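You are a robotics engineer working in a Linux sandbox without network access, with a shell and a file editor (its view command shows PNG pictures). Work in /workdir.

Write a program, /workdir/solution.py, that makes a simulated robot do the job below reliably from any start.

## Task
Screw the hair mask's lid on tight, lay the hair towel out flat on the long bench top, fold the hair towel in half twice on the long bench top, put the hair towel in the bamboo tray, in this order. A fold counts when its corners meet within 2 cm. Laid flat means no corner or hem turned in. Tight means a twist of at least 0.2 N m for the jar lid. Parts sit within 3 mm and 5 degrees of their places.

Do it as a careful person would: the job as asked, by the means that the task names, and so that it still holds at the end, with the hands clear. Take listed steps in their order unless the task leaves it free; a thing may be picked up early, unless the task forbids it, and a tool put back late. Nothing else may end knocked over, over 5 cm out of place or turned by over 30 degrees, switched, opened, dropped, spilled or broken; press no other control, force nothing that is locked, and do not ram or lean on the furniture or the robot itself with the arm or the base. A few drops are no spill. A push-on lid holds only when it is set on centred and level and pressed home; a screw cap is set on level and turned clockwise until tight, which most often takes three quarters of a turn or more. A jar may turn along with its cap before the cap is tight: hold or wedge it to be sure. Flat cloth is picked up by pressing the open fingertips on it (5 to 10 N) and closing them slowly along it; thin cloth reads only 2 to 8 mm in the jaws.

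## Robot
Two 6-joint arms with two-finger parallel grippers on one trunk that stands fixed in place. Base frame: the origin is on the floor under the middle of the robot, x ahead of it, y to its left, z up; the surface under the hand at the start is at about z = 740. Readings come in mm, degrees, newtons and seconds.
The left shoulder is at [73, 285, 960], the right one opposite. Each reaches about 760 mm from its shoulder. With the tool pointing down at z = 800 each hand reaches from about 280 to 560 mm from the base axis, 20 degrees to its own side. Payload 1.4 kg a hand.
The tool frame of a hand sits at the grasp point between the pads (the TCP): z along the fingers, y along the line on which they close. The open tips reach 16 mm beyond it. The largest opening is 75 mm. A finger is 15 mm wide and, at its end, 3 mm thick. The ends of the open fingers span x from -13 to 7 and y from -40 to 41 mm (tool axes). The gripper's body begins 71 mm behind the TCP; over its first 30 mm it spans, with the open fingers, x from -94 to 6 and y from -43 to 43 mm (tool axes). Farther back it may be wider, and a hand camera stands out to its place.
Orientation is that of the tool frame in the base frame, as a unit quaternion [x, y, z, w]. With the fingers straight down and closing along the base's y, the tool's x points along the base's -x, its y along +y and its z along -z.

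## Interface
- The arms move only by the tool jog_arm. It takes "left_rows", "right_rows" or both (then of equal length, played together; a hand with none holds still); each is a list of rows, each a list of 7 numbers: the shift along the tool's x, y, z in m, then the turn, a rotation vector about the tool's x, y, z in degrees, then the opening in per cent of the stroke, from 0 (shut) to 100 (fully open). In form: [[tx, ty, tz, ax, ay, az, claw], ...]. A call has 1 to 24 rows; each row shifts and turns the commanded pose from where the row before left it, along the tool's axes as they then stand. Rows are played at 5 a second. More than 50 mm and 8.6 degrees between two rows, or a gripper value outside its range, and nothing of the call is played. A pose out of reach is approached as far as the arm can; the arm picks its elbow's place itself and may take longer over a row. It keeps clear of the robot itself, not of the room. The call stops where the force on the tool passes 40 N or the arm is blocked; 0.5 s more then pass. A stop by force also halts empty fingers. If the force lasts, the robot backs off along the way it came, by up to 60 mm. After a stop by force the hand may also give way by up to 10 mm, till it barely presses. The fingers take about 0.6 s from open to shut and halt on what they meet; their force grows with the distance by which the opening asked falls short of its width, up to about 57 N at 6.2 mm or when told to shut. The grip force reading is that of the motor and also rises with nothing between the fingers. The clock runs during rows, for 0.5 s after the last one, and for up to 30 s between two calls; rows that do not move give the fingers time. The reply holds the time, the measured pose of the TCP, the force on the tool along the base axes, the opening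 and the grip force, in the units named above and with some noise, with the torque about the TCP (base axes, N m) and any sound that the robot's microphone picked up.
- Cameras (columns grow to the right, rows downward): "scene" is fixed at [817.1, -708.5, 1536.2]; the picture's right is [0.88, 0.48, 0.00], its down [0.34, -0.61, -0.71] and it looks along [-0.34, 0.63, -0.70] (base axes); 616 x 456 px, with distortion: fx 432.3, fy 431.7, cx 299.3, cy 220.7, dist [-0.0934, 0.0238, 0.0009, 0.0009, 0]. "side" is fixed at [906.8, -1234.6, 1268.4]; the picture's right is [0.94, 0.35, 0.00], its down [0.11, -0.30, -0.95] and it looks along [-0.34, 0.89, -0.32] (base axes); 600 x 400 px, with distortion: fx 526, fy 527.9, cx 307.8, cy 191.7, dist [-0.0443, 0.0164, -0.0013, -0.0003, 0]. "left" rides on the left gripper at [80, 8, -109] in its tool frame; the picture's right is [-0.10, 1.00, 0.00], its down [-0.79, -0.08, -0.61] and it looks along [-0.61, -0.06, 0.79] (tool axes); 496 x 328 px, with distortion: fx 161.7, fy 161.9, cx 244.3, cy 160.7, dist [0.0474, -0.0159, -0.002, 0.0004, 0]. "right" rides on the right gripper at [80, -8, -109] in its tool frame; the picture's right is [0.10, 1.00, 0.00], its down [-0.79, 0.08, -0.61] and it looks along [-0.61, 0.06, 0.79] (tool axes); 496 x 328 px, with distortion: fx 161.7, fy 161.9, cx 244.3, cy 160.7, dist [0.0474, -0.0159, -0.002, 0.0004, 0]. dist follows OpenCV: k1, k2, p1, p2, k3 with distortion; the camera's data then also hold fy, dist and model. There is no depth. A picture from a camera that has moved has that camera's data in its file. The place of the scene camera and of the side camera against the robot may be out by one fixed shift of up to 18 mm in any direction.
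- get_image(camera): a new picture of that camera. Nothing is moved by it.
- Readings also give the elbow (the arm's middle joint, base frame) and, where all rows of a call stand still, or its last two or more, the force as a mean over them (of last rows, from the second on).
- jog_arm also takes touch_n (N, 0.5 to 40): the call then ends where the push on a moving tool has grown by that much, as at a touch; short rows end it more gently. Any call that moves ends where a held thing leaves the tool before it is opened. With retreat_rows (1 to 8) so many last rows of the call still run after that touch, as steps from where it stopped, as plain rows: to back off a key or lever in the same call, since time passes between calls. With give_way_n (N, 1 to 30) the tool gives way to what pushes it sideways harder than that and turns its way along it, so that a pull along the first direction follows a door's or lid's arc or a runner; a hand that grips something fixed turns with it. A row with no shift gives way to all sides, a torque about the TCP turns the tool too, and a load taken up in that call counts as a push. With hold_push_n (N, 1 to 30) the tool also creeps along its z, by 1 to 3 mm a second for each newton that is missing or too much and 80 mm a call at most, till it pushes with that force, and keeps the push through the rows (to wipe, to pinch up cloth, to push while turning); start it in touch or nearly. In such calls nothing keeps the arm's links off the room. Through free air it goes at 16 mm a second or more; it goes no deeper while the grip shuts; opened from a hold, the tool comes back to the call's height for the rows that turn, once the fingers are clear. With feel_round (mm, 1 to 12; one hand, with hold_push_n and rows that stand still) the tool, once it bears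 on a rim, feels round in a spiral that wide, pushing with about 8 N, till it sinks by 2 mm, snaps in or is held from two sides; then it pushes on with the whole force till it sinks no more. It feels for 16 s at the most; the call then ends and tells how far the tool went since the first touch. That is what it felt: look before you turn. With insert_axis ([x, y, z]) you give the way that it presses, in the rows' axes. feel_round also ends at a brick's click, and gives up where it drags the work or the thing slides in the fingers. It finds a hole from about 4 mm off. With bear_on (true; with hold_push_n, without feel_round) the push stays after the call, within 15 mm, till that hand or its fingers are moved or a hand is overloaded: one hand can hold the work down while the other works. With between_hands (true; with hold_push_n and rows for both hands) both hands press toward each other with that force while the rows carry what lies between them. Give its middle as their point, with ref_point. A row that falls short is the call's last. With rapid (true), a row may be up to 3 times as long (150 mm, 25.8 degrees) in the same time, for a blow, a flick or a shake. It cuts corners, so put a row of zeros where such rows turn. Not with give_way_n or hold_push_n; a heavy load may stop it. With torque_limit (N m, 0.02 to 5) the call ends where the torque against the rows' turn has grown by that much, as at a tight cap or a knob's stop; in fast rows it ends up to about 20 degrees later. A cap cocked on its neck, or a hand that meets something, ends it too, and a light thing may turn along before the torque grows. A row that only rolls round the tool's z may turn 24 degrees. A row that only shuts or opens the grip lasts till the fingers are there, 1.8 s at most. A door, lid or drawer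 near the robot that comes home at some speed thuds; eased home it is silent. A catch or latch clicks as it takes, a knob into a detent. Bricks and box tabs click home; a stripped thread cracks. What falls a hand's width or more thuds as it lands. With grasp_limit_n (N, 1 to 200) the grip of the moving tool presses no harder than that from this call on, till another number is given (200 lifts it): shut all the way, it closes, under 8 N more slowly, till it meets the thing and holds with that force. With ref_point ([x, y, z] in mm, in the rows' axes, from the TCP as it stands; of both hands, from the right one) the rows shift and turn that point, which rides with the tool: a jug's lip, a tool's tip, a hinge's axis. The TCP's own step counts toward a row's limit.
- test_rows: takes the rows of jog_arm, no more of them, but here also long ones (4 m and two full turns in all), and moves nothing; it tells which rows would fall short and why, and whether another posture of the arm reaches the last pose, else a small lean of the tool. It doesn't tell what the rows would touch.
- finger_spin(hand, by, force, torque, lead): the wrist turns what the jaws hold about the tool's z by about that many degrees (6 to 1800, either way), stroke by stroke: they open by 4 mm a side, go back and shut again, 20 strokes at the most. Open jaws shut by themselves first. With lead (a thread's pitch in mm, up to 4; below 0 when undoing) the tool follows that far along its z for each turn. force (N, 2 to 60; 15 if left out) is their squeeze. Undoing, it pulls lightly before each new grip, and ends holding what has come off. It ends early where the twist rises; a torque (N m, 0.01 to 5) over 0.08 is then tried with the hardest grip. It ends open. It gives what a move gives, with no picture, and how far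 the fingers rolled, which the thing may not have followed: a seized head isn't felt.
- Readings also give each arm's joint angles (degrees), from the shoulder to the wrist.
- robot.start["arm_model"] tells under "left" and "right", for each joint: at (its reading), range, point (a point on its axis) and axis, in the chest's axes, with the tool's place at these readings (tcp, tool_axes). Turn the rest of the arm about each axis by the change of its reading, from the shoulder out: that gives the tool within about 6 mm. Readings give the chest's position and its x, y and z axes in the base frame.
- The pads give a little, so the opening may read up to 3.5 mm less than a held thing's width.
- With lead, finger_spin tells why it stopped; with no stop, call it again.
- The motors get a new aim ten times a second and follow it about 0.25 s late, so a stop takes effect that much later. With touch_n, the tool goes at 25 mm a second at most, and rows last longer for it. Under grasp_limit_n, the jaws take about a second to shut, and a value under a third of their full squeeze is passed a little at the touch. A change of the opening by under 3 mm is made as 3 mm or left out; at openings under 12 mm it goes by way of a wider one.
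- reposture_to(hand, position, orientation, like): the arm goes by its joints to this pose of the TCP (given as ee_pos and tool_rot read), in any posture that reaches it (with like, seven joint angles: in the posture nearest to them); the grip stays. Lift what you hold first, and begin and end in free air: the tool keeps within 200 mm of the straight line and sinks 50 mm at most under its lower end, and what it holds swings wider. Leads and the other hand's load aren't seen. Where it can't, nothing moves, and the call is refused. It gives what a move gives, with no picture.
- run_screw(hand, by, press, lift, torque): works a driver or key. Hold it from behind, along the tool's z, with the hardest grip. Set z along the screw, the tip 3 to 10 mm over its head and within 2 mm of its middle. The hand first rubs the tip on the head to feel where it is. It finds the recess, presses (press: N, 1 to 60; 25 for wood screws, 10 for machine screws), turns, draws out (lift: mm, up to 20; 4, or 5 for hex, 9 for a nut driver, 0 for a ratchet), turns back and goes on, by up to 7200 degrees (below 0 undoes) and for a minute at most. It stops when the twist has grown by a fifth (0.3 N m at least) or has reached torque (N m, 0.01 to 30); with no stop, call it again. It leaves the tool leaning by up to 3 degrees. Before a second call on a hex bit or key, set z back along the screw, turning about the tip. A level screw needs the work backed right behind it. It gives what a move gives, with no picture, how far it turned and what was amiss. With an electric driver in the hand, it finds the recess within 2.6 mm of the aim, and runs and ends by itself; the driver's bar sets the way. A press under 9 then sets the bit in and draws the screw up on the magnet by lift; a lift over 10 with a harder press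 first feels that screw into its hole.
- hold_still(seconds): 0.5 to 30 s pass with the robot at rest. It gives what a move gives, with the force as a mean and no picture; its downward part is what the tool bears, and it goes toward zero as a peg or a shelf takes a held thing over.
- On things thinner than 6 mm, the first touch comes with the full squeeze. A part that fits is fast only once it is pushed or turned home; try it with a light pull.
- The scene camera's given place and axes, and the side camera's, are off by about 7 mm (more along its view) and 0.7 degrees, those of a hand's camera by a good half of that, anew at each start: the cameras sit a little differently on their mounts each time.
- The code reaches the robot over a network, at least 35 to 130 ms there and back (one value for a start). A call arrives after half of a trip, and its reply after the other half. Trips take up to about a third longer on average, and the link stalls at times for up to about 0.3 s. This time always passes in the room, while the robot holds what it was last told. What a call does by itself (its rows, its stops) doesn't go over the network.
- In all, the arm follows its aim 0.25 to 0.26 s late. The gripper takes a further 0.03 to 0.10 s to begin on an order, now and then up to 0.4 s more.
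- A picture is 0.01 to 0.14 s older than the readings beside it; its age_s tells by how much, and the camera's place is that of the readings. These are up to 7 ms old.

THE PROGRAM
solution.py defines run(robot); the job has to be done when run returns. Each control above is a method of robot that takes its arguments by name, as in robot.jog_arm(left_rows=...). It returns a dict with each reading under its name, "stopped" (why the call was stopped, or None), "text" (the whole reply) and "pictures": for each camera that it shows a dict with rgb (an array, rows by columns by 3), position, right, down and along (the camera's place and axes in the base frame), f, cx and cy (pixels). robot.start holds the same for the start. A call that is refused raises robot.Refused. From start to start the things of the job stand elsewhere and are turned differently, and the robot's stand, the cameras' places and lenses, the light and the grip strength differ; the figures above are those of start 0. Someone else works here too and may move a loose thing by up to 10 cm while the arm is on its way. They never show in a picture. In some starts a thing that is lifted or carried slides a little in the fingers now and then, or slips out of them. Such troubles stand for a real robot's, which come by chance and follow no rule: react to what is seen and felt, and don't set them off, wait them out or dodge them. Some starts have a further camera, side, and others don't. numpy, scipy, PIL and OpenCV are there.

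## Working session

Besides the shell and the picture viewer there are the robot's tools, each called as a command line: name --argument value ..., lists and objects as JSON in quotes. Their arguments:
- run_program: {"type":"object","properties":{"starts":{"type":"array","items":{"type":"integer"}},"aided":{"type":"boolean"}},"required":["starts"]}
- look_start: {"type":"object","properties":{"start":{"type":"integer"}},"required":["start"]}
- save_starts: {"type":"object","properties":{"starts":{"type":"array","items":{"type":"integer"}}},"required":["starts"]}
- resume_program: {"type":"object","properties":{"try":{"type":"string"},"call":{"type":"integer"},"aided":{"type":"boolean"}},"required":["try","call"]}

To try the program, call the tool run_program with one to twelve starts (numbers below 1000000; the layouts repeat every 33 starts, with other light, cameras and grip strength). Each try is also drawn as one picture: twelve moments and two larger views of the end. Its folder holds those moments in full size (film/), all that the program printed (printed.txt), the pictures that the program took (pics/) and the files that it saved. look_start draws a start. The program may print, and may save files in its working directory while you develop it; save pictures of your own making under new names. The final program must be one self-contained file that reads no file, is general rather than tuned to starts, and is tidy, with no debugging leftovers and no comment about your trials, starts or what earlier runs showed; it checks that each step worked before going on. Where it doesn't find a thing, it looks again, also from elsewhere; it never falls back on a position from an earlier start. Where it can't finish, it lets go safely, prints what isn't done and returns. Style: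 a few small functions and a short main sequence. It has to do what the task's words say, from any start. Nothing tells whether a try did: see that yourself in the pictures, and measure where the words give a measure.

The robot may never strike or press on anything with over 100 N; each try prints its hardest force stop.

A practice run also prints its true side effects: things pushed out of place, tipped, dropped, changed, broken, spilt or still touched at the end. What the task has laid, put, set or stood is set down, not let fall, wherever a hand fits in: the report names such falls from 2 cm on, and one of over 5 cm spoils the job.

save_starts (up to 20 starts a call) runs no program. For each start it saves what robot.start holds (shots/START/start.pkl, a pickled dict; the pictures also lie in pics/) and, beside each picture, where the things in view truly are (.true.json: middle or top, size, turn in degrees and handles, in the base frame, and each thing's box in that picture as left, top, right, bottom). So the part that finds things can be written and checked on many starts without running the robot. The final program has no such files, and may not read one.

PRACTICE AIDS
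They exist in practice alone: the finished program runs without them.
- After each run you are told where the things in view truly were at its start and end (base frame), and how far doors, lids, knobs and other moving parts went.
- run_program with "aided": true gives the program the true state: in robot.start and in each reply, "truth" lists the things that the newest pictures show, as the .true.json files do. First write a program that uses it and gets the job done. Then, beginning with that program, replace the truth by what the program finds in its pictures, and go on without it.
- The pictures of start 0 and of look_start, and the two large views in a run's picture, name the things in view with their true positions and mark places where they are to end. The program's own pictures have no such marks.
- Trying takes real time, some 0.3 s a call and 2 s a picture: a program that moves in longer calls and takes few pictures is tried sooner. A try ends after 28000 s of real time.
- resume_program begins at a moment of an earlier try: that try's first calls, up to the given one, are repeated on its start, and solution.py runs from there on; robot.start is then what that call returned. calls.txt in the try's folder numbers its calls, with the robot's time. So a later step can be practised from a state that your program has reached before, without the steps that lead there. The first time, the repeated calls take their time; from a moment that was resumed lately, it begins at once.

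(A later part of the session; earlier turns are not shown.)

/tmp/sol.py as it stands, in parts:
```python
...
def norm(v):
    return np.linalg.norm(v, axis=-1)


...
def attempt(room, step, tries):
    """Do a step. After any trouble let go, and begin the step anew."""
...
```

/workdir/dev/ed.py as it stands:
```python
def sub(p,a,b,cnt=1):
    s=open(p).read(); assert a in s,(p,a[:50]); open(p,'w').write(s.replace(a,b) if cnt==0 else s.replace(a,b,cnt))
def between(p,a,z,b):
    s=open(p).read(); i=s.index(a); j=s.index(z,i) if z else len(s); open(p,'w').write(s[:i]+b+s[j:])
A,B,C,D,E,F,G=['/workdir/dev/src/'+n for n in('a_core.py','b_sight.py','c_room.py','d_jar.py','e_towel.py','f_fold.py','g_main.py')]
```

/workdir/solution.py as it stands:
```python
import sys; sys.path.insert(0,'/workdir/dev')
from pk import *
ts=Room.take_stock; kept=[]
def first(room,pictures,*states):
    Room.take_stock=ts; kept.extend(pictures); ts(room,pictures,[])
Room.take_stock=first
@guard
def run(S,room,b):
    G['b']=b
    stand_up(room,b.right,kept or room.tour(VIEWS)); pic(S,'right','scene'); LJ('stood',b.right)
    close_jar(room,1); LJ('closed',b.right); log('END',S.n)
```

```bash
cd /workdir/dev; cat src/g_main.py; cat build.py; nproc; free -g
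```

```text
# ------------------------------------------------------------------- the job

def tidy_towel(room, again):
    """Lay the towel flat, fold it twice and put it in the tray."""
    room.find_towel()
    room.site, room.slack = find_site(room), 2 * again
    sheet = lay_flat(room, folded=again > 0)
    log('FLAT',G['S'].n)
    side = np.sign((room.tray.centre - sheet.centre) @ sheet.axes[:, 1])
    strip = fold_lengthwise(room, sheet, side)
    log('FOLD1',G['S'].n)
    packet = fold_across(room, strip, side)
    log('FOLD2',G['S'].n)
    put_in_tray(room, packet, side)
    log('TRAY',G['S'].n)


def withdraw(room):
    """Set down whatever the hands hold, let go and take the hands away."""
    body = room.body
    for arm in body.arms:
        arm.rest()
    for arm in sorted(body.arms, key=lambda arm: bool(arm.load or has_cloth(arm))):
        if arm.load and holds(arm, arm.load[0]):
            set_down(room, arm, room.free_spot(arm, arm.tip, arm.load[0]))
        elif room.site and has_cloth(arm) and not has_cloth(body.other(arm)):
            spot = room.site.point([-60, 170 * arm.sign])
            body.move({arm: [arm.shifted(60 * UP), arm.pose(at(spot, 250), 10), arm.pose(at(spot, 30), 10)]})
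        elif has_cloth(arm):
            body.move({arm: arm.pose(at(arm.tip, 30), 10) for arm in body.arms}, speed=100)
        arm.load = None
        body.set_grip({arm: 75}, 3)
        body.move({arm: [arm.shifted(70 * UP), parked(arm)]})


def attempt(room, step, tries):
    """Do a step. After any trouble let go, and begin the step anew."""
    for again in range(tries):
        try:
            return step(room, again)
        except (Trouble, room.robot.Refused) as trouble:
            log('TROUBLE',G['S'].n,trouble); TW('   ')
            withdraw(room)
            if again == tries - 1:
                raise


def run(robot):
    room = Room(robot)
    undone = ['the lid is not screwed on tight', 'the towel is not laid flat, folded twice and put in the tray']
    try:
        room.survey()
        attempt(room, close_jar, 8)
        undone.pop(0)
        attempt(room, stow_jar, 4)
        attempt(room, tidy_towel, 6)
        room.body.move({arm: parked(arm) for arm in room.body.arms})
    except (Trouble, robot.Refused) as trouble:
        print('Stopped, as %s: %s.' % (trouble, '; '.join(undone)))
"""src pieces -> one file without the development calls"""
import glob,re,ast,sys,builtins
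text=''.join(open(f).read() for f in sorted(glob.glob('/workdir/dev/src/*.py')))
keep=[l for l in text.split('\n') if not re.match(r'\s*((if|for) [^:]*: )?(log|REL|LJ|TW|LOC|PAIRS|PIC)\(',l)]
text='\n'.join(keep); tree=ast.parse(text)
stored={n.id for n in ast.walk(tree) if isinstance(n,ast.Name) and isinstance(n.ctx,ast.Store)}|{n.name for n in ast.walk(tree) if isinstance(n,(ast.FunctionDef,ast.ClassDef,ast.ExceptHandler))}|{a.arg for a in ast.walk(tree) if isinstance(a,ast.arg)}|{(a.asname or a.name) for a in ast.walk(tree) if isinstance(a,ast.alias)}
used={n.id for n in ast.walk(tree) if isinstance(n,ast.Name) and isinstance(n.ctx,ast.Load)}|{n.attr for n in ast.walk(tree) if isinstance(n,ast.Attribute)}
names={n.id for n in ast.walk(tree) if isinstance(n,ast.Name) and isinstance(n.ctx,ast.Load)}
print('undefined',names-stored-set(dir(builtins)),'unused',stored-used-{None,'_','run','__init__'})
print('lines',len(keep),'long',[i+1 for i,l in enumerate(keep) if len(l)>120])
open(sys.argv[1] if len(sys.argv)>1 else '/workdir/solution.py','w').write(text)
2
               total        used        free      shared  buff/cache   available
Mem:               3           0           3           0           0           3
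Swap:              0           0           0
```

```bash
cd /workdir/dev; cat > _e.py <<'E'
from ed import *
sub(G,"""            if again == tries - 1:
                raise
""","""            if again == tries - 1:
                raise
            print('Beginning the step anew, as %s.' % trouble)
""")
sub(G,"attempt(room, tidy_towel, 6)","attempt(room, tidy_towel, 4)")
E
python _e.py; python build.py; cd /workdir; python -c "import solution"; grep -n "G\[" solution.py | head; cp solution.py dev/built_120.py
```

```text
undefined set() unused set()
lines 1907 long []
```

run_program --starts '[1001,1002,1003,1004,1005,1006]'

```text
start 1001: the program ran to its end; ended at 816 s after 520 calls; force stops 0; side effects: none; picture: runs/120_start1001/film.png
truly, at the start (base frame, mm): hair mask jar middle [474.0, -156.0, 768.0], turned -115.0 degrees; jar lid middle [480.0, -275.0, 747.0], turned 86.0 degrees; hair towel middle [653.0, -370.0, 760.0], its own corners [[598.0, -269.0, 743.0], [722.0, -289.0, 743.0], [768.0, -333.0, 756.0], [550.0, -402.0, 745.0]], 28% lying open; long bench top top [635.0, 135.0, 740.0], turned -90.0 degrees; towel basket top [463.0, 317.0, 745.0], turned -100.0 degrees; jar board middle [354.0, -330.0, 744.0], turned -111.0 degrees; bamboo tray middle [463.0, 317.0, 755.0], turned -100.0 degrees
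truly, at the end (base frame, mm): hair mask jar middle [272.0, -523.0, 768.0], turned -76.0 degrees; jar lid middle [272.0, -523.0, 792.0], turned -13.0 degrees; hair towel middle [451.0, 324.0, 757.0], its own corners [[541.0, 235.0, 753.0], [530.0, 236.0, 748.0], [542.0, 262.0, 768.0], [546.0, 247.0, 757.0]], 27% lying open; long bench top top [635.0, 135.0, 740.0], turned -90.0 degrees; towel basket top [463.0, 317.0, 745.0], turned -100.0 degrees; jar board middle [354.0, -330.0, 744.0], turned -111.0 degrees; bamboo tray middle [463.0, 317.0, 755.0], turned -100.0 degrees
Beginning the step anew, as the towel does not come to lie flat.

start 1002: the program ran to its end; ended at 1109 s after 704 calls; force stops 1, the hardest at 40 N; side effects: none; picture: runs/120_start1002/film.png
truly, at the start (base frame, mm): hair mask jar middle [494.0, -147.0, 768.0], turned 128.0 degrees; jar lid middle [351.0, -444.0, 751.0], turned 54.0 degrees; hair towel middle [628.0, -338.0, 759.0], its own corners [[599.0, -222.0, 743.0], [714.0, -264.0, 743.0], [703.0, -293.0, 768.0], [537.0, -458.0, 743.0]], 30% lying open; long bench top top [635.0, 135.0, 740.0], turned -90.0 degrees; towel basket top [448.0, 285.0, 745.0], turned -107.0 degrees; jar board middle [357.0, -334.0, 744.0], turned -106.0 degrees; bamboo tray middle [448.0, 285.0, 755.0], turned -107.0 degrees
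truly, at the end (base frame, mm): hair mask jar middle [279.0, -521.0, 768.0], turned -92.0 degrees; jar lid middle [279.0, -521.0, 792.0], turned -8.0 degrees; hair towel middle [422.0, 294.0, 760.0], its own corners [[484.0, 213.0, 748.0], [501.0, 234.0, 748.0], [502.0, 223.0, 763.0], [498.0, 208.0, 748.0]], 25% lying open; long bench top top [635.0, 135.0, 740.0], turned -90.0 degrees; towel basket top [448.0, 285.0, 745.0], turned -107.0 degrees; jar board middle [357.0, -334.0, 744.0], turned -106.0 degrees; bamboo tray middle [448.0, 285.0, 755.0], turned -107.0 degrees
Beginning the step anew, as the corners do not meet after the first fold.

start 1003: the program ran to its end; ended at 1114 s after 705 calls; force stops 0; side effects: none; picture: runs/120_start1003/film.png
truly, at the start (base frame, mm): hair mask jar middle [363.0, -486.0, 768.0], turned 156.0 degrees; jar lid middle [368.0, -353.0, 753.0], turned -7.0 degrees; hair towel middle [632.0, -355.0, 760.0], its own corners [[559.0, -262.0, 743.0], [686.0, -260.0, 743.0], [757.0, -325.0, 752.0], [597.0, -461.0, 750.0]], 28% lying open; long bench top top [635.0, 135.0, 740.0], turned -90.0 degrees; towel basket top [472.0, 290.0, 745.0], turned -104.0 degrees; jar board middle [343.0, -277.0, 744.0], turned -111.0 degrees; bamboo tray middle [472.0, 290.0, 755.0], turned -104.0 degrees
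truly, at the end (base frame, mm): hair mask jar middle [279.0, -515.0, 768.0], turned -106.0 degrees; jar lid middle [279.0, -515.0, 792.0], turned -97.0 degrees; hair towel middle [454.0, 299.0, 759.0], its own corners [[544.0, 217.0, 762.0], [551.0, 245.0, 790.0], [546.0, 235.0, 748.0], [548.0, 228.0, 750.0]], 26% lying open; long bench top top [635.0, 135.0, 740.0], turned -90.0 degrees; towel basket top [472.0, 290.0, 745.0], turned -104.0 degrees; jar board middle [343.0, -277.0, 744.0], turned -111.0 degrees; bamboo tray middle [472.0, 290.0, 755.0], turned -104.0 degrees
Beginning the step anew, as the corners do not meet after the second fold.
Beginning the step anew, as the corners do not meet after the first fold.

start 1004: the program ran to its end; ended at 1073 s after 669 calls; force stops 0; side effects: none; picture: runs/120_start1004/film.png
truly, at the start (base frame, mm): hair mask jar middle [458.0, -316.0, 768.0], turned -129.0 degrees; jar lid middle [313.0, -406.0, 752.0], turned 141.0 degrees; hair towel middle [648.0, -372.0, 758.0], its own corners [[640.0, -240.0, 752.0], [741.0, -302.0, 743.0], [776.0, -395.0, 753.0], [557.0, -466.0, 743.0]], 34% lying open; long bench top top [635.0, 135.0, 740.0], turned -90.0 degrees; towel basket top [465.0, 351.0, 745.0], turned -91.0 degrees; jar board middle [336.0, -303.0, 744.0], turned -110.0 degrees
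truly, at the end (base frame, mm): hair mask jar middle [274.0, -529.0, 768.0], turned -67.0 degrees; jar lid middle [274.0, -529.0, 792.0], turned 106.0 degrees; hair towel middle [451.0, 363.0, 756.0], its own corners [[552.0, 303.0, 766.0], [558.0, 294.0, 751.0], [552.0, 291.0, 748.0], [538.0, 300.0, 748.0]], 26% lying open; long bench top top [635.0, 135.0, 740.0], turned -90.0 degrees; towel basket top [465.0, 351.0, 745.0], turned -91.0 degrees; bamboo tray middle [465.0, 351.0, 755.0], turned -91.0 degrees; jar board middle [333.0, -302.0, 744.0], turned -112.0 degrees
Beginning the step anew, as the lid slipped out of the hand.
Beginning the step anew, as the corners do not meet after the first fold.
Beginning the step anew, as the towel does not hang open.

start 1005: the program ran to its end; ended at 1751 s after 1094 calls; force stops 2, the hardest at 40 N; side effects: towel basket was pushed out of place; towel basket was dropped, not set down; picture: runs/120_start1005/film.png
truly, at the start (base frame, mm): hair mask jar middle [346.0, -396.0, 773.0], turned 82.0 degrees; jar lid middle [397.0, -480.0, 747.0], turned -69.0 degrees; hair towel middle [619.0, -405.0, 760.0], its own corners [[562.0, -298.0, 743.0], [685.0, -320.0, 743.0], [686.0, -334.0, 762.0], [594.0, -508.0, 743.0]], 28% lying open; long bench top top [635.0, 135.0, 740.0], turned -90.0 degrees; towel basket top [464.0, 283.0, 745.0], turned -72.0 degrees; jar board middle [326.0, -295.0, 744.0], turned -94.0 degrees; bamboo tray middle [464.0, 283.0, 755.0], turned -72.0 degrees
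truly, at the end (base frame, mm): hair mask jar middle [278.0, -526.0, 768.0], turned 165.0 degrees; jar lid middle [278.0, -526.0, 792.0], turned -156.0 degrees; hair towel middle [496.0, -91.0, 745.0], its own corners [[561.0, 111.0, 758.0], [352.0, -49.0, 755.0], [466.0, -337.0, 743.0], [613.0, -216.0, 743.0]], 85% lying open; long bench top top [635.0, 135.0, 740.0], turned -90.0 degrees; towel basket top [301.0, 182.0, 745.0], turned -72.0 degrees; jar board middle [326.0, -295.0, 744.0], turned -94.0 degrees; bamboo tray middle [301.0, 182.0, 755.0], turned -72.0 degrees
Beginning the step anew, as the corners do not meet after the first fold.
Beginning the step anew, as the towel slipped out of the fingers.
Beginning the step anew, as the corners do not meet in the tray.
Stopped, as the towel does not come to lie flat: the towel is not laid flat, folded twice and put in the tray.

start 1006: the program ran to its end; ended at 625 s after 406 calls; force stops 0; side effects: none; picture: runs/120_start1006/film.png
truly, at the start (base frame, mm): hair mask jar middle [324.0, -215.0, 776.0], turned -84.0 degrees; jar lid middle [287.0, -338.0, 747.0], turned 126.0 degrees; hair towel middle [622.0, -379.0, 759.0], its own corners [[589.0, -262.0, 743.0], [706.0, -302.0, 743.0], [692.0, -330.0, 752.0], [570.0, -474.0, 744.0]], 31% lying open; long bench top top [635.0, 135.0, 740.0], turned -90.0 degrees; towel basket top [448.0, 279.0, 745.0], turned -83.0 degrees; jar board middle [344.0, -296.0, 744.0], turned -58.0 degrees; bamboo tray middle [448.0, 279.0, 755.0], turned -83.0 degrees
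truly, at the end (base frame, mm): hair mask jar middle [278.0, -523.0, 768.0], turned -42.0 degrees; jar lid middle [278.0, -523.0, 792.0], turned -14.0 degrees; hair towel middle [425.0, 282.0, 757.0], its own corners [[529.0, 228.0, 752.0], [515.0, 222.0, 748.0], [540.0, 250.0, 760.0], [544.0, 237.0, 748.0]], 26% lying open; long bench top top [635.0, 135.0, 740.0], turned -90.0 degrees; towel basket top [448.0, 279.0, 745.0], turned -83.0 degrees; jar board middle [344.0, -296.0, 744.0], turned -58.0 degrees; bamboo tray middle [448.0, 279.0, 755.0], turned -83.0 degrees
```

```bash
cd /workdir; ls runs | tail -8; wc -l dev/src/*; for r in runs/120_*; do echo $r; ls $r/pics | wc -l; done
```

```text
118_start110
119_start110
120_start1001
120_start1002
120_start1003
120_start1004
120_start1005
120_start1006
  345 dev/src/a_core.py
  344 dev/src/b_sight.py
  133 dev/src/c_room.py
  360 dev/src/d_jar.py
  402 dev/src/e_towel.py
  316 dev/src/f_fold.py
   62 dev/src/g_main.py
 1962 total
runs/120_start1001
228
runs/120_start1002
320
runs/120_start1003
316
runs/120_start1004
302
runs/120_start1005
502
runs/120_start1006
166
```

```bash
cd /workdir/dev; cat src/f_fold.py
```

```text
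# ----------------------------------------------------------------- the folds

STAGGER = 8.0
HEM_JAWS, HEM_DEPTH, HEM_LEAN, HEM_FLAP = 50.0, 38.0, 6, 37.0
FLAP = 51.0
LEAN = 15
GRIP_DEPTH = 52.0
STRIP_WIDTH = 131.0
PACKET_DEPTH, PACKET_OUT = 72.0, 75.0
PACKET = np.array([156.0, 244.0])


def leaned(arm, point, tool, toward, least=0):
    """The pose with the fingers swung toward this side by the least angle that the arm reaches."""
    for lean in range(least, least + 76, 2):
        swung = rotation(lean * np.cross(toward, UP)) @ tool
        if arm.reaches(point, swung):
            return point, swung
    raise Trouble('the %s hand cannot reach %s' % (arm.name, point.round()))


def towel_end(room, arm, box, side):
    """The near edge, the far edge and the hem at one end of the box, in its axes, as the hand sees them."""
    folded = box.size[0] < 0.75 * WIDTH
    patch = Patch(room, [room.look(arm.name)], box.point([0, side * box.size[1] / 2]), 220, 8 if folded else 4)
    across, along = ((patch.points - box.centre) @ box.axes * [1, side]).T
    if len(along) < 300:
        raise Trouble('the towel is not where it was laid')
    near, far = np.percentile(across[along > np.percentile(along, 99.5) - 40], [0.3, 99.7])
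    lines = np.linspace(far - 50 if folded else near, far, 11)[1:-1]
    hem = np.median([along[abs(across - line) < 3].max(initial=0) for line in lines])
    if folded:
        far = across[abs(along - hem + 15) < 10].max(initial=far - 20)
    return near, far, side * hem


def strip_place(room, box):
    """Where the towel is to lie after its first fold: near, and with room for a hand at either end."""
    def cost(strip):
        total = norm(strip.centre - box.point([-55, 0])) + 2 * abs(strip.yaw - box.yaw) + 6 * room.crowding(strip)
        for arm in room.body.arms:
            end = strip.point([-WIDTH / 4, arm.sign * LENGTH / 2])
            total += 4 * max(345 - end[0], 0) + 3 * max(norm(flat(end - arm.base)) - 440, 0)
        return total

    return min((Shape(box.point([x, y]), box.yaw + turned, (WIDTH / 2, LENGTH))
                for x in range(-105, 41, 10) for y in range(-60, 61, 10) for turned in range(-15, 16, 5)), key=cost)


def take_corners(room, box):
    """Grip both ends of the near hem: one finger pins the cloth while the other sweeps the hem up."""
    def place(arm, near, hem):
        point = box.point([near + HEM_DEPTH - HEM_JAWS / 2, hem - 18 * arm.sign])
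        yaw = min(box.yaw - 90, box.yaw + 90, key=lambda yaw: abs(wrap(yaw - bearing(point - arm.base))))
        return point, yaw, HEM_JAWS / 2 * box.axes[:, 0], HEM_LEAN

    body = room.body
    for _ in range(4):
        body.move({arm: over(arm, place(arm, -WIDTH / 2, arm.sign * LENGTH / 2), 50) for arm in body.arms},
                  opening=HEM_JAWS)
        ends = {arm: towel_end(room, arm, box, arm.sign) for arm in body.arms}
        log('  first',*[np.round(e) for e in ends.values()]); LOC(box,'before')
        if any(far - near < WIDTH - 16 for near, far, _ in ends.values()):
            raise Trouble('a hem of the towel is turned in')
        places = {arm: place(arm, near, hem) for arm, (near, _, hem) in ends.items()}
        if pinch(body, places, HEM_JAWS):
            return
        release(body, {arm: -places[arm][2] for arm in body.arms}, HEM_JAWS)
    raise Trouble('the corners of the towel could not be pinched')


def check_strip(room, strip):
    """Look at both ends of the strip. Returns where it lies, if it is no wider than a neat fold."""
    body, corners = room.body, []
    body.move({arm: view(arm, strip.point([0, arm.sign * (LENGTH / 2 - 30)]), 150) for arm in body.arms})
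    for arm in body.arms:
        near, far, hem = towel_end(room, arm, strip, arm.sign)
        log('  strip end',arm.name,'%.0f %.0f hem %.0f width %.0f'%(near,far,hem,far-near))
        if not -12 < far - near - STRIP_WIDTH < 11 + room.slack:
            LOC(strip,'the first fold'); PAIRS(strip)
            raise Trouble('the corners do not meet after the first fold')
        corners.append(strip.point([far - WIDTH / 4, hem]))
    LOC(strip,'the first fold'); PAIRS(strip)
    return Shape(np.mean(corners, 0), bearing(corners[0] - corners[1]) - 90, strip.size)


def check_packet(room, picture, expected, when):
    """The rectangle of the towel folded twice, if its layers lie on one another."""
    box, dent = outline(room, [picture], expected)
    log('CHECK',when,box.size,'dent %.0f'%dent,'at',(box.centre-expected.centre)@expected.axes,'%.1f'%(box.yaw-expected.yaw)); LOC(expected,when); PAIRS(box)
    if dent > 35 or any(box.size > PACKET + room.slack) or any(box.size < PACKET - 40):
        raise Trouble('the corners do not meet ' + when)
    return box


def fold_lengthwise(room, box, side):
    """Draw the towel nearer by its near hem and carry that hem over onto the far one. Returns the strip.

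    The second fold makes the upper layer stick out at the end that is carried. So this layer is laid a little
    toward the other end, which is on this side, and both ends come to share the excess.
    """
    body, strip = room.body, strip_place(room, box)
    take_corners(room, box)
    LOC(box,'pinched')
    half = (body.left.tip - body.right.tip) @ box.axes[:, 1] / 2 + 3
    tools = {arm: turn(2, strip.yaw - box.yaw) @ arm.goal()[1] for arm in body.arms}
    marks, middle = {arm: WIDTH / 4 - HEM_FLAP for arm in body.arms}, 0

    def routes(*stops):
        return {arm: [leaned(arm, at(strip.point([marks[arm] + x, middle + half * arm.sign]), height), tools[arm],
                             strip.axes[:, 0]) for x, height in stops] for arm in body.arms}

    body.move({arm: arm.shifted(25 * UP) for arm in body.arms}, speed=100)
    carry(body, routes((-90, 95), (-90, 160), (-60, 110)))
    for stops in [(-35, 70)], [(-12, 38)], [(0, 22)]:
        ends = {arm: towel_end(room, arm, strip, arm.sign) for arm in body.arms}
        log('  dest',*[np.round(e) for e in ends.values()]); LOC(strip,'up')
        if all(far > WIDTH / 4 - 40 for _, far, _ in ends.values()):  # the hanging layer can hide the far edge
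            marks = {arm: far - HEM_FLAP - side * arm.sign for arm, (_, far, _) in ends.items()}
            if stops[0][0]:
                middle = np.mean([hem for _, _, hem in ends.values()]) + side * STAGGER
        carry(body, routes(*stops), 80)
    body.settle(body.arms)
    LOC(strip,'over')
    body.move(routes((-9, 24)), opening=44, rows=5, speed=80)  # the front finger hardly moves, so it drags nothing
    LOC(strip,'opened')
    body.move(routes((-9, 75)), speed=60)
    LOC(strip,'risen')
    return check_strip(room, Shape(strip.point([np.mean(list(marks.values())) + HEM_FLAP - WIDTH / 4, middle]),
                                   strip.yaw, strip.size))


def tipped(box, tilt, lean):
    """The tool with its jaws along the box, and its top leaning toward the box's left end."""
    return rotation(-lean * box.axes[:, 0]) @ leaning(box.yaw, tilt)


def tipped_pose(arm, point, box, least, lean):
    """The tipped hand at this point, with the least tilt or as much more as the reach needs."""
    for tilt in range(least, 61):
        if arm.reaches(point, tipped(box, tilt, lean)):
            return point, tipped(box, tilt, lean)
    raise Trouble('the %s hand cannot reach %s' % (arm.name, point.round()))


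def sweep(arm, box, side, end, least, depth, thickness, most):
    """Poses and openings for jaws that close with one finger pinning the layers and the other on the bench.

    For a deep grip the pinning finger stays raised till the other one has slid up to the hems.
    """
    outward, slide = side * box.axes[:, 1], depth - 56
    raised = thickness + 1.25 * slide
    stages = [(75, raised, slide, 45), (75, raised, slide, 24), (75, raised, slide, 0), (75, raised, 0, 0)]
    stages += [(gap, thickness, 0, 0) for gap in (69, 50, 32, 18, thickness + 4)]
    for tilt in range(least, 46):
        poses = []
        for gap, inner, back, height in stages:
            tool = tipped(box, tilt, side * min(np.degrees(np.arcsin((inner + 1.5) / gap)), most))
            pinning = at(end + (back - depth) * outward, inner + height + 8 * np.sin(np.radians(tilt)))
            poses.append((pinning + side * gap / 2 * tool[:, 1], tool))
        if all(arm.reaches(*pose) for pose in poses):
            return poses, (75, 69, 50, 32, 18, thickness + 8), tilt
    raise Trouble('the %s hand cannot reach the towel' % arm.name)


def straddle(room, arm, box, side, least, depth, thickness, most, out=None):
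    """Grip all the layers at one end of the box: one finger pins them while the other sweeps their hems up.

    The grip is near the corners, or so far out from the crease. Returns the hand's tilt and its distance from
    the far edge.
    """
    body, outward = room.body, side * box.axes[:, 1]
    end = box.point([out - WIDTH / 4 if out else box.size[0] / 2 - GRIP_DEPTH, side * box.size[1] / 2])
    arm.grip = 75
    for _ in range(4):
        tilt = sweep(arm, box, side, end, least, depth, thickness, most)[2]
        body.move({arm: arm.pose(at(end - 10 * outward - 35 * box.axes[:, 0], 75), tilt, yaw=box.yaw)})
        near, far, hem = towel_end(room, arm, box, side)
        last, end = end, box.point([near + out if out else far - GRIP_DEPTH, hem])
        log('  end',arm.name,'%.0f %.0f hem %.0f'%(near,far,hem))
        if norm(end - last) < 25:
            break
    poses, openings, tilt = sweep(arm, box, side, end, least, depth, thickness, most)
    body.move({arm: poses[:2]}, speed=120)
    body.settle([arm], 2.0)
    body.move({arm: poses[2]}, speed=25)
    LOC(box,'down')
    for pose, opening in zip(poses[3:], openings):
        body.move({arm: pose}, push=6, opening=opening, rows=4)
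    body.set_grip({arm: 0}, 3, 5)
    LOC(box,'straddled')
    return tilt, far - (arm.tip - box.centre) @ box.axes[:, 0]


def fold_plan(room, strip, side):
    """The hand for the second fold, its tilt, and how far it first drags the strip to get the other end in reach."""
    def place(along, height):
        return at(strip.point([WIDTH / 4 - GRIP_DEPTH, side * along]), height)

    carrier, plans = room.nearest(room.tray.centre), []
    for arm, drag in itertools.product(room.body.arms, range(0, 161, 20)):
        stops = (-185, 5, -LEAN), (-185 - drag, 45, 0), (200 - drag, 22, LEAN)
        tilt = next((tilt for tilt in range(41) if all(
            arm.reaches(place(y, height), tipped(strip, tilt, side * lean)) for y, height, lean in stops)), np.inf)
        plans.append((tilt + least_tilt(carrier, place(190 - drag, 0), strip.yaw) + drag / 20, arm, tilt, drag))
    cost, *plan = min(plans, key=lambda plan: plan[0])
    if cost == np.inf:
        raise Trouble('no hand reaches both ends of the towel')
    return plan


def fold_across(room, strip, side):
    """Carry one end of the strip over onto the end on this side. Returns the packet."""
    body, along = room.body, side * strip.axes[:, 1]
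    arm, tilt, drag = fold_plan(room, strip, side)
    body.move({body.other(arm): parked(body.other(arm))})
    tilt, inside = straddle(room, arm, strip, -side, tilt, 56, 5, LEAN)
    log('  plan',arm.name,'tilt',tilt,'drag',drag,'inside %.0f'%inside)
    strip = Shape(strip.centre - drag * along, strip.yaw, strip.size)

    def route(goal, *stops):
        return {arm: [tipped_pose(arm, at(goal - short * along, height), strip, tilt, side * lean)
                      for short, height, lean in stops]}

    goal = arm.goal()[0] + (330 - drag) * along
    carry(body, route(goal, (338 - drag, 25, -LEAN), (342, 45, -10), (295, 95, 0), (178, 145, 0), (130, 130, 10)))
    for stops in [(65, 92, LEAN)], [(18, 47, LEAN), (0, 25, LEAN)]:
        near, far, hem = towel_end(room, arm, strip, side)
        log('  dest %.0f %.0f hem %.0f'%(near,far,hem)); LOC(strip,'up')
        goal = strip.point([far - inside - 1, hem - side * FLAP])
        carry(body, route(goal, *stops), 90)
    body.settle([arm])
    LOC(strip,'over')
    body.set_grip({arm: 54}, 4)
    body.move(route(goal, (-12, 35, LEAN), (-30, 55, LEAN), (-40, 85, LEAN)), speed=80)
    expected = Shape(strip.point([far - WIDTH / 4, hem - side * LENGTH / 4]), strip.yaw, (WIDTH / 2, LENGTH / 2))
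    body.move({arm: view(arm, expected.centre, 200)})
    return check_packet(room, room.look(arm.name), expected, 'after the second fold')


# ---------------------------------------------------------------- the packet

# The hand's way (along the packet from its middle, height) as it lays the hanging packet down and lets go.
LAYING = (-124, 228), (-124, 180), (-72, 153), (-3, 92), (37, 36), (52, 20), (65, 20), (79, 20), (79, 110)


def lift_packet(room, arm, packet, side):
    """Grip all four layers at the open end and lift till the packet hangs.

    Returns the tool's axes as they would be with the open end toward x.
    """
    outward = side * packet.axes[:, 1]
    straddle(room, arm, packet, side, 0, PACKET_DEPTH, 10, 30, PACKET_OUT)
    start, tool = arm.goal()
    carry(room.body, {arm: [leaned(arm, at(start - back * outward, height), tool, unit(flat(start - arm.base)))
                            for back, height in ((2, 30), (16, 120), (36, 228))]})
    LOC(packet,'up')
    return turn(2, -bearing(outward)) @ tool


def laying_way(arm, tool, place, side, toward):
    """The poses that lay the hanging packet on the place, and how far the hand must swing to reach them."""
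    outward, poses = side * place.axes[:, 1], []
    for along, height in LAYING:
        point, held = at(place.point([PACKET_OUT - WIDTH / 4, side * along]), height), turn(2, bearing(outward)) @ tool
        roll = wrap(yaw_of(held) - bearing(point - arm.base))
        try:
            poses.append(leaned(arm, point, turn(2, np.clip(roll, -105, 105) - roll) @ held, toward))
        except Trouble:
            return None, np.inf
    return poses, max(norm(rotation_vector(pose[1] @ held.T)) for pose in poses[1:-1])


def tray_way(room, arm, tool, side):
    """The way to lay the packet in the tray, with its open end away from the arm."""
    tray, choices = room.tray, []
    axis = bearing(tray.centre - arm.base) + wrap(tray.yaw - bearing(tray.centre - arm.base), 180)
    for turned, shift in itertools.product(range(-12, 13, 4), range(-20, 21, 10)):
        place = Shape(tray.centre + shift * heading(axis), axis + turned - 90 * side, (WIDTH / 2, LENGTH / 2))
        poses, swing = laying_way(arm, tool, place, side, heading(axis + turned))
        cramped = max(240 - norm(flat(place.point([0, -124 * side]) - arm.base)), 0)
        choices.append((abs(turned) + abs(shift) / 3 + cramped + swing / 2, place, poses))
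    cost, place, poses = min(choices, key=lambda choice: choice[0])
    if cost == np.inf:
        raise Trouble('the tray is out of reach')
    return poses, place


def lay_packet(room, arm, poses, place):
    """Draw the hanging packet down, let go and take a picture of it."""
    body = room.body
    carry(body, {arm: poses[:-3]}, 100)
    body.settle([arm])
    LOC(place,'over')
    body.move({arm: poses[-3]}, 60, opening=40, rows=8)
    body.move({arm: poses[-2]}, 60, opening=70, rows=3)
    body.move({arm: [poses[-1], view(arm, place.centre, 200)]}, speed=120)
    return room.look(arm.name)


def put_in_tray(room, packet, side):
    """Lift the packet by its open end and lay it in the tray."""
    body, arm = room.body, room.nearest(room.tray.centre)
    body.move({body.other(arm): parked(body.other(arm))})
    body.move({arm: view(arm, room.tray.centre, 220)})
    room.follow_tray(room.look(arm.name))
    tool = lift_packet(room, arm, packet, side)
    carry(body, {arm: tray_way(room, arm, tool, side)[0][0]})
    room.follow_tray(room.look(arm.name))
    poses, place = tray_way(room, arm, tool, side)
    picture = lay_packet(room, arm, poses, place)
    room.follow_tray(picture)
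    if room.tray.outside(check_packet(room, picture, place, 'in the tray').outline(8)[0]).max() > 0:
        raise Trouble('the towel hangs over the rim of the tray')
```

```bash
cd /workdir; cmp solution.py dev/built_120.py && echo same; for r in runs/120_*; do echo $r $(stat -c %y $r/film.png | cut -c12-19); done; grep -n -i "stop" runs/120_start1005/calls.txt | cut -c1-200 | head; python - <<'E'
import numpy as np
C={1001:[[541,235,753],[530,236,748],[542,262,768],[546,247,757]],1002:[[484,213,748],[501,234,748],[502,223,763],[498,208,748]],1003:[[544,217,762],[551,245,790],[546,235,748],[548,228,750]],1004:[[552,303,766],[558,294,751],[552,291,748],[538,300,748]],1006:[[529,228,752],[515,222,748],[540,250,760],[544,237,748]]}
for s,c in C.items():
    c=np.array(c,float); P=[(0,1),(2,3),(0,3),(1,2)]
    print(s,'xy',[round(np.linalg.norm((c[a]-c[b])[:2])) for a,b in P],'3d',[round(np.linalg.norm(c[a]-c[b])) for a,b in P])
E
grep -n "def lay_flat" -A48 dev/src/e_towel.py
```

```text
same
runs/120_start1001 00:00:00
runs/120_start1002 00:00:00
runs/120_start1003 00:00:00
runs/120_start1004 00:00:00
runs/120_start1005 00:00:00
runs/120_start1006 00:00:00
1001 xy [11, 16, 13, 29] 3d [12, 19, 14, 35]
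1002 xy [27, 16, 15, 11] 3d [27, 22, 15, 19]
1003 xy [29, 7, 12, 11] 3d [40, 8, 17, 43]
1004 xy [11, 17, 14, 7] 3d [18, 17, 23, 7]
1006 xy [15, 14, 17, 38] 3d [16, 18, 18, 39]
384:def lay_flat(room, folded):
385-    """Open the towel, then lift it by its top hem and lay it out, from either side in turn, till it is flat."""
386-    hold_diagonal(room, folded)
387-    lay_flaps(room)
388-    side = 1
389-    for _ in range(9):
390-        sheet = Sheet(room, room.site, -side)
391-        if sheet.flat:
392-            return sheet.box
393-        score, hem = find_hem(sheet.pictures, room.site, side)
394-        log('hem %.2f'%score,hem.yaw-room.site.yaw)
395-        if score < 0.6:
396-            break
397-        if take_hem(room, hem, side):
398-            lay_edge(room, side)
399-            side = -side
400-        else:
401-            release(room.body, {arm: -inward(arm, hem) for arm in room.body.arms}, JAWS)
402-    raise Trouble('the towel does not come to lie flat')
```

View /workdir/runs/120_start1005/film.png

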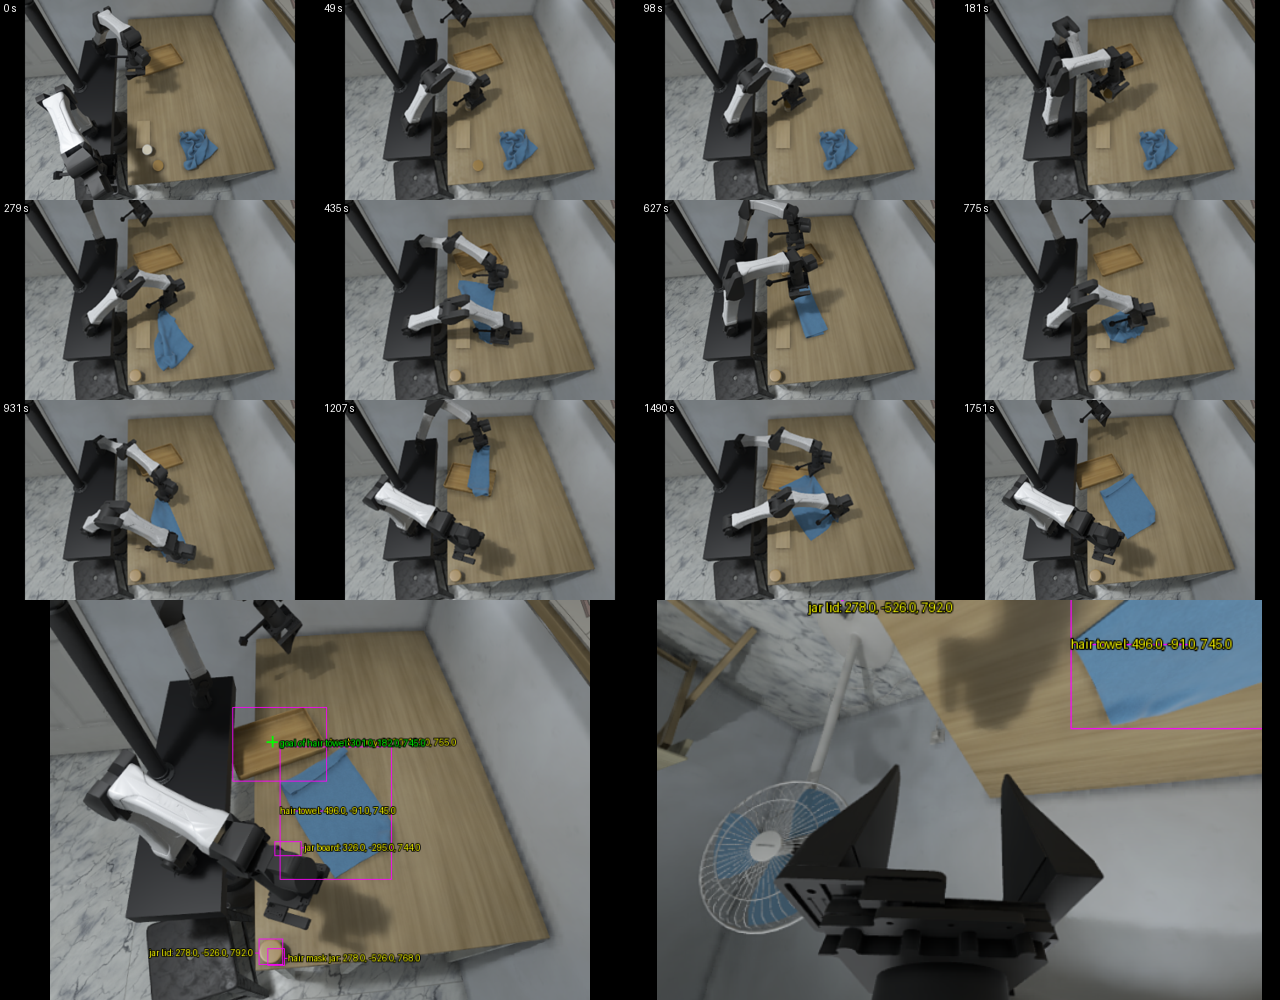

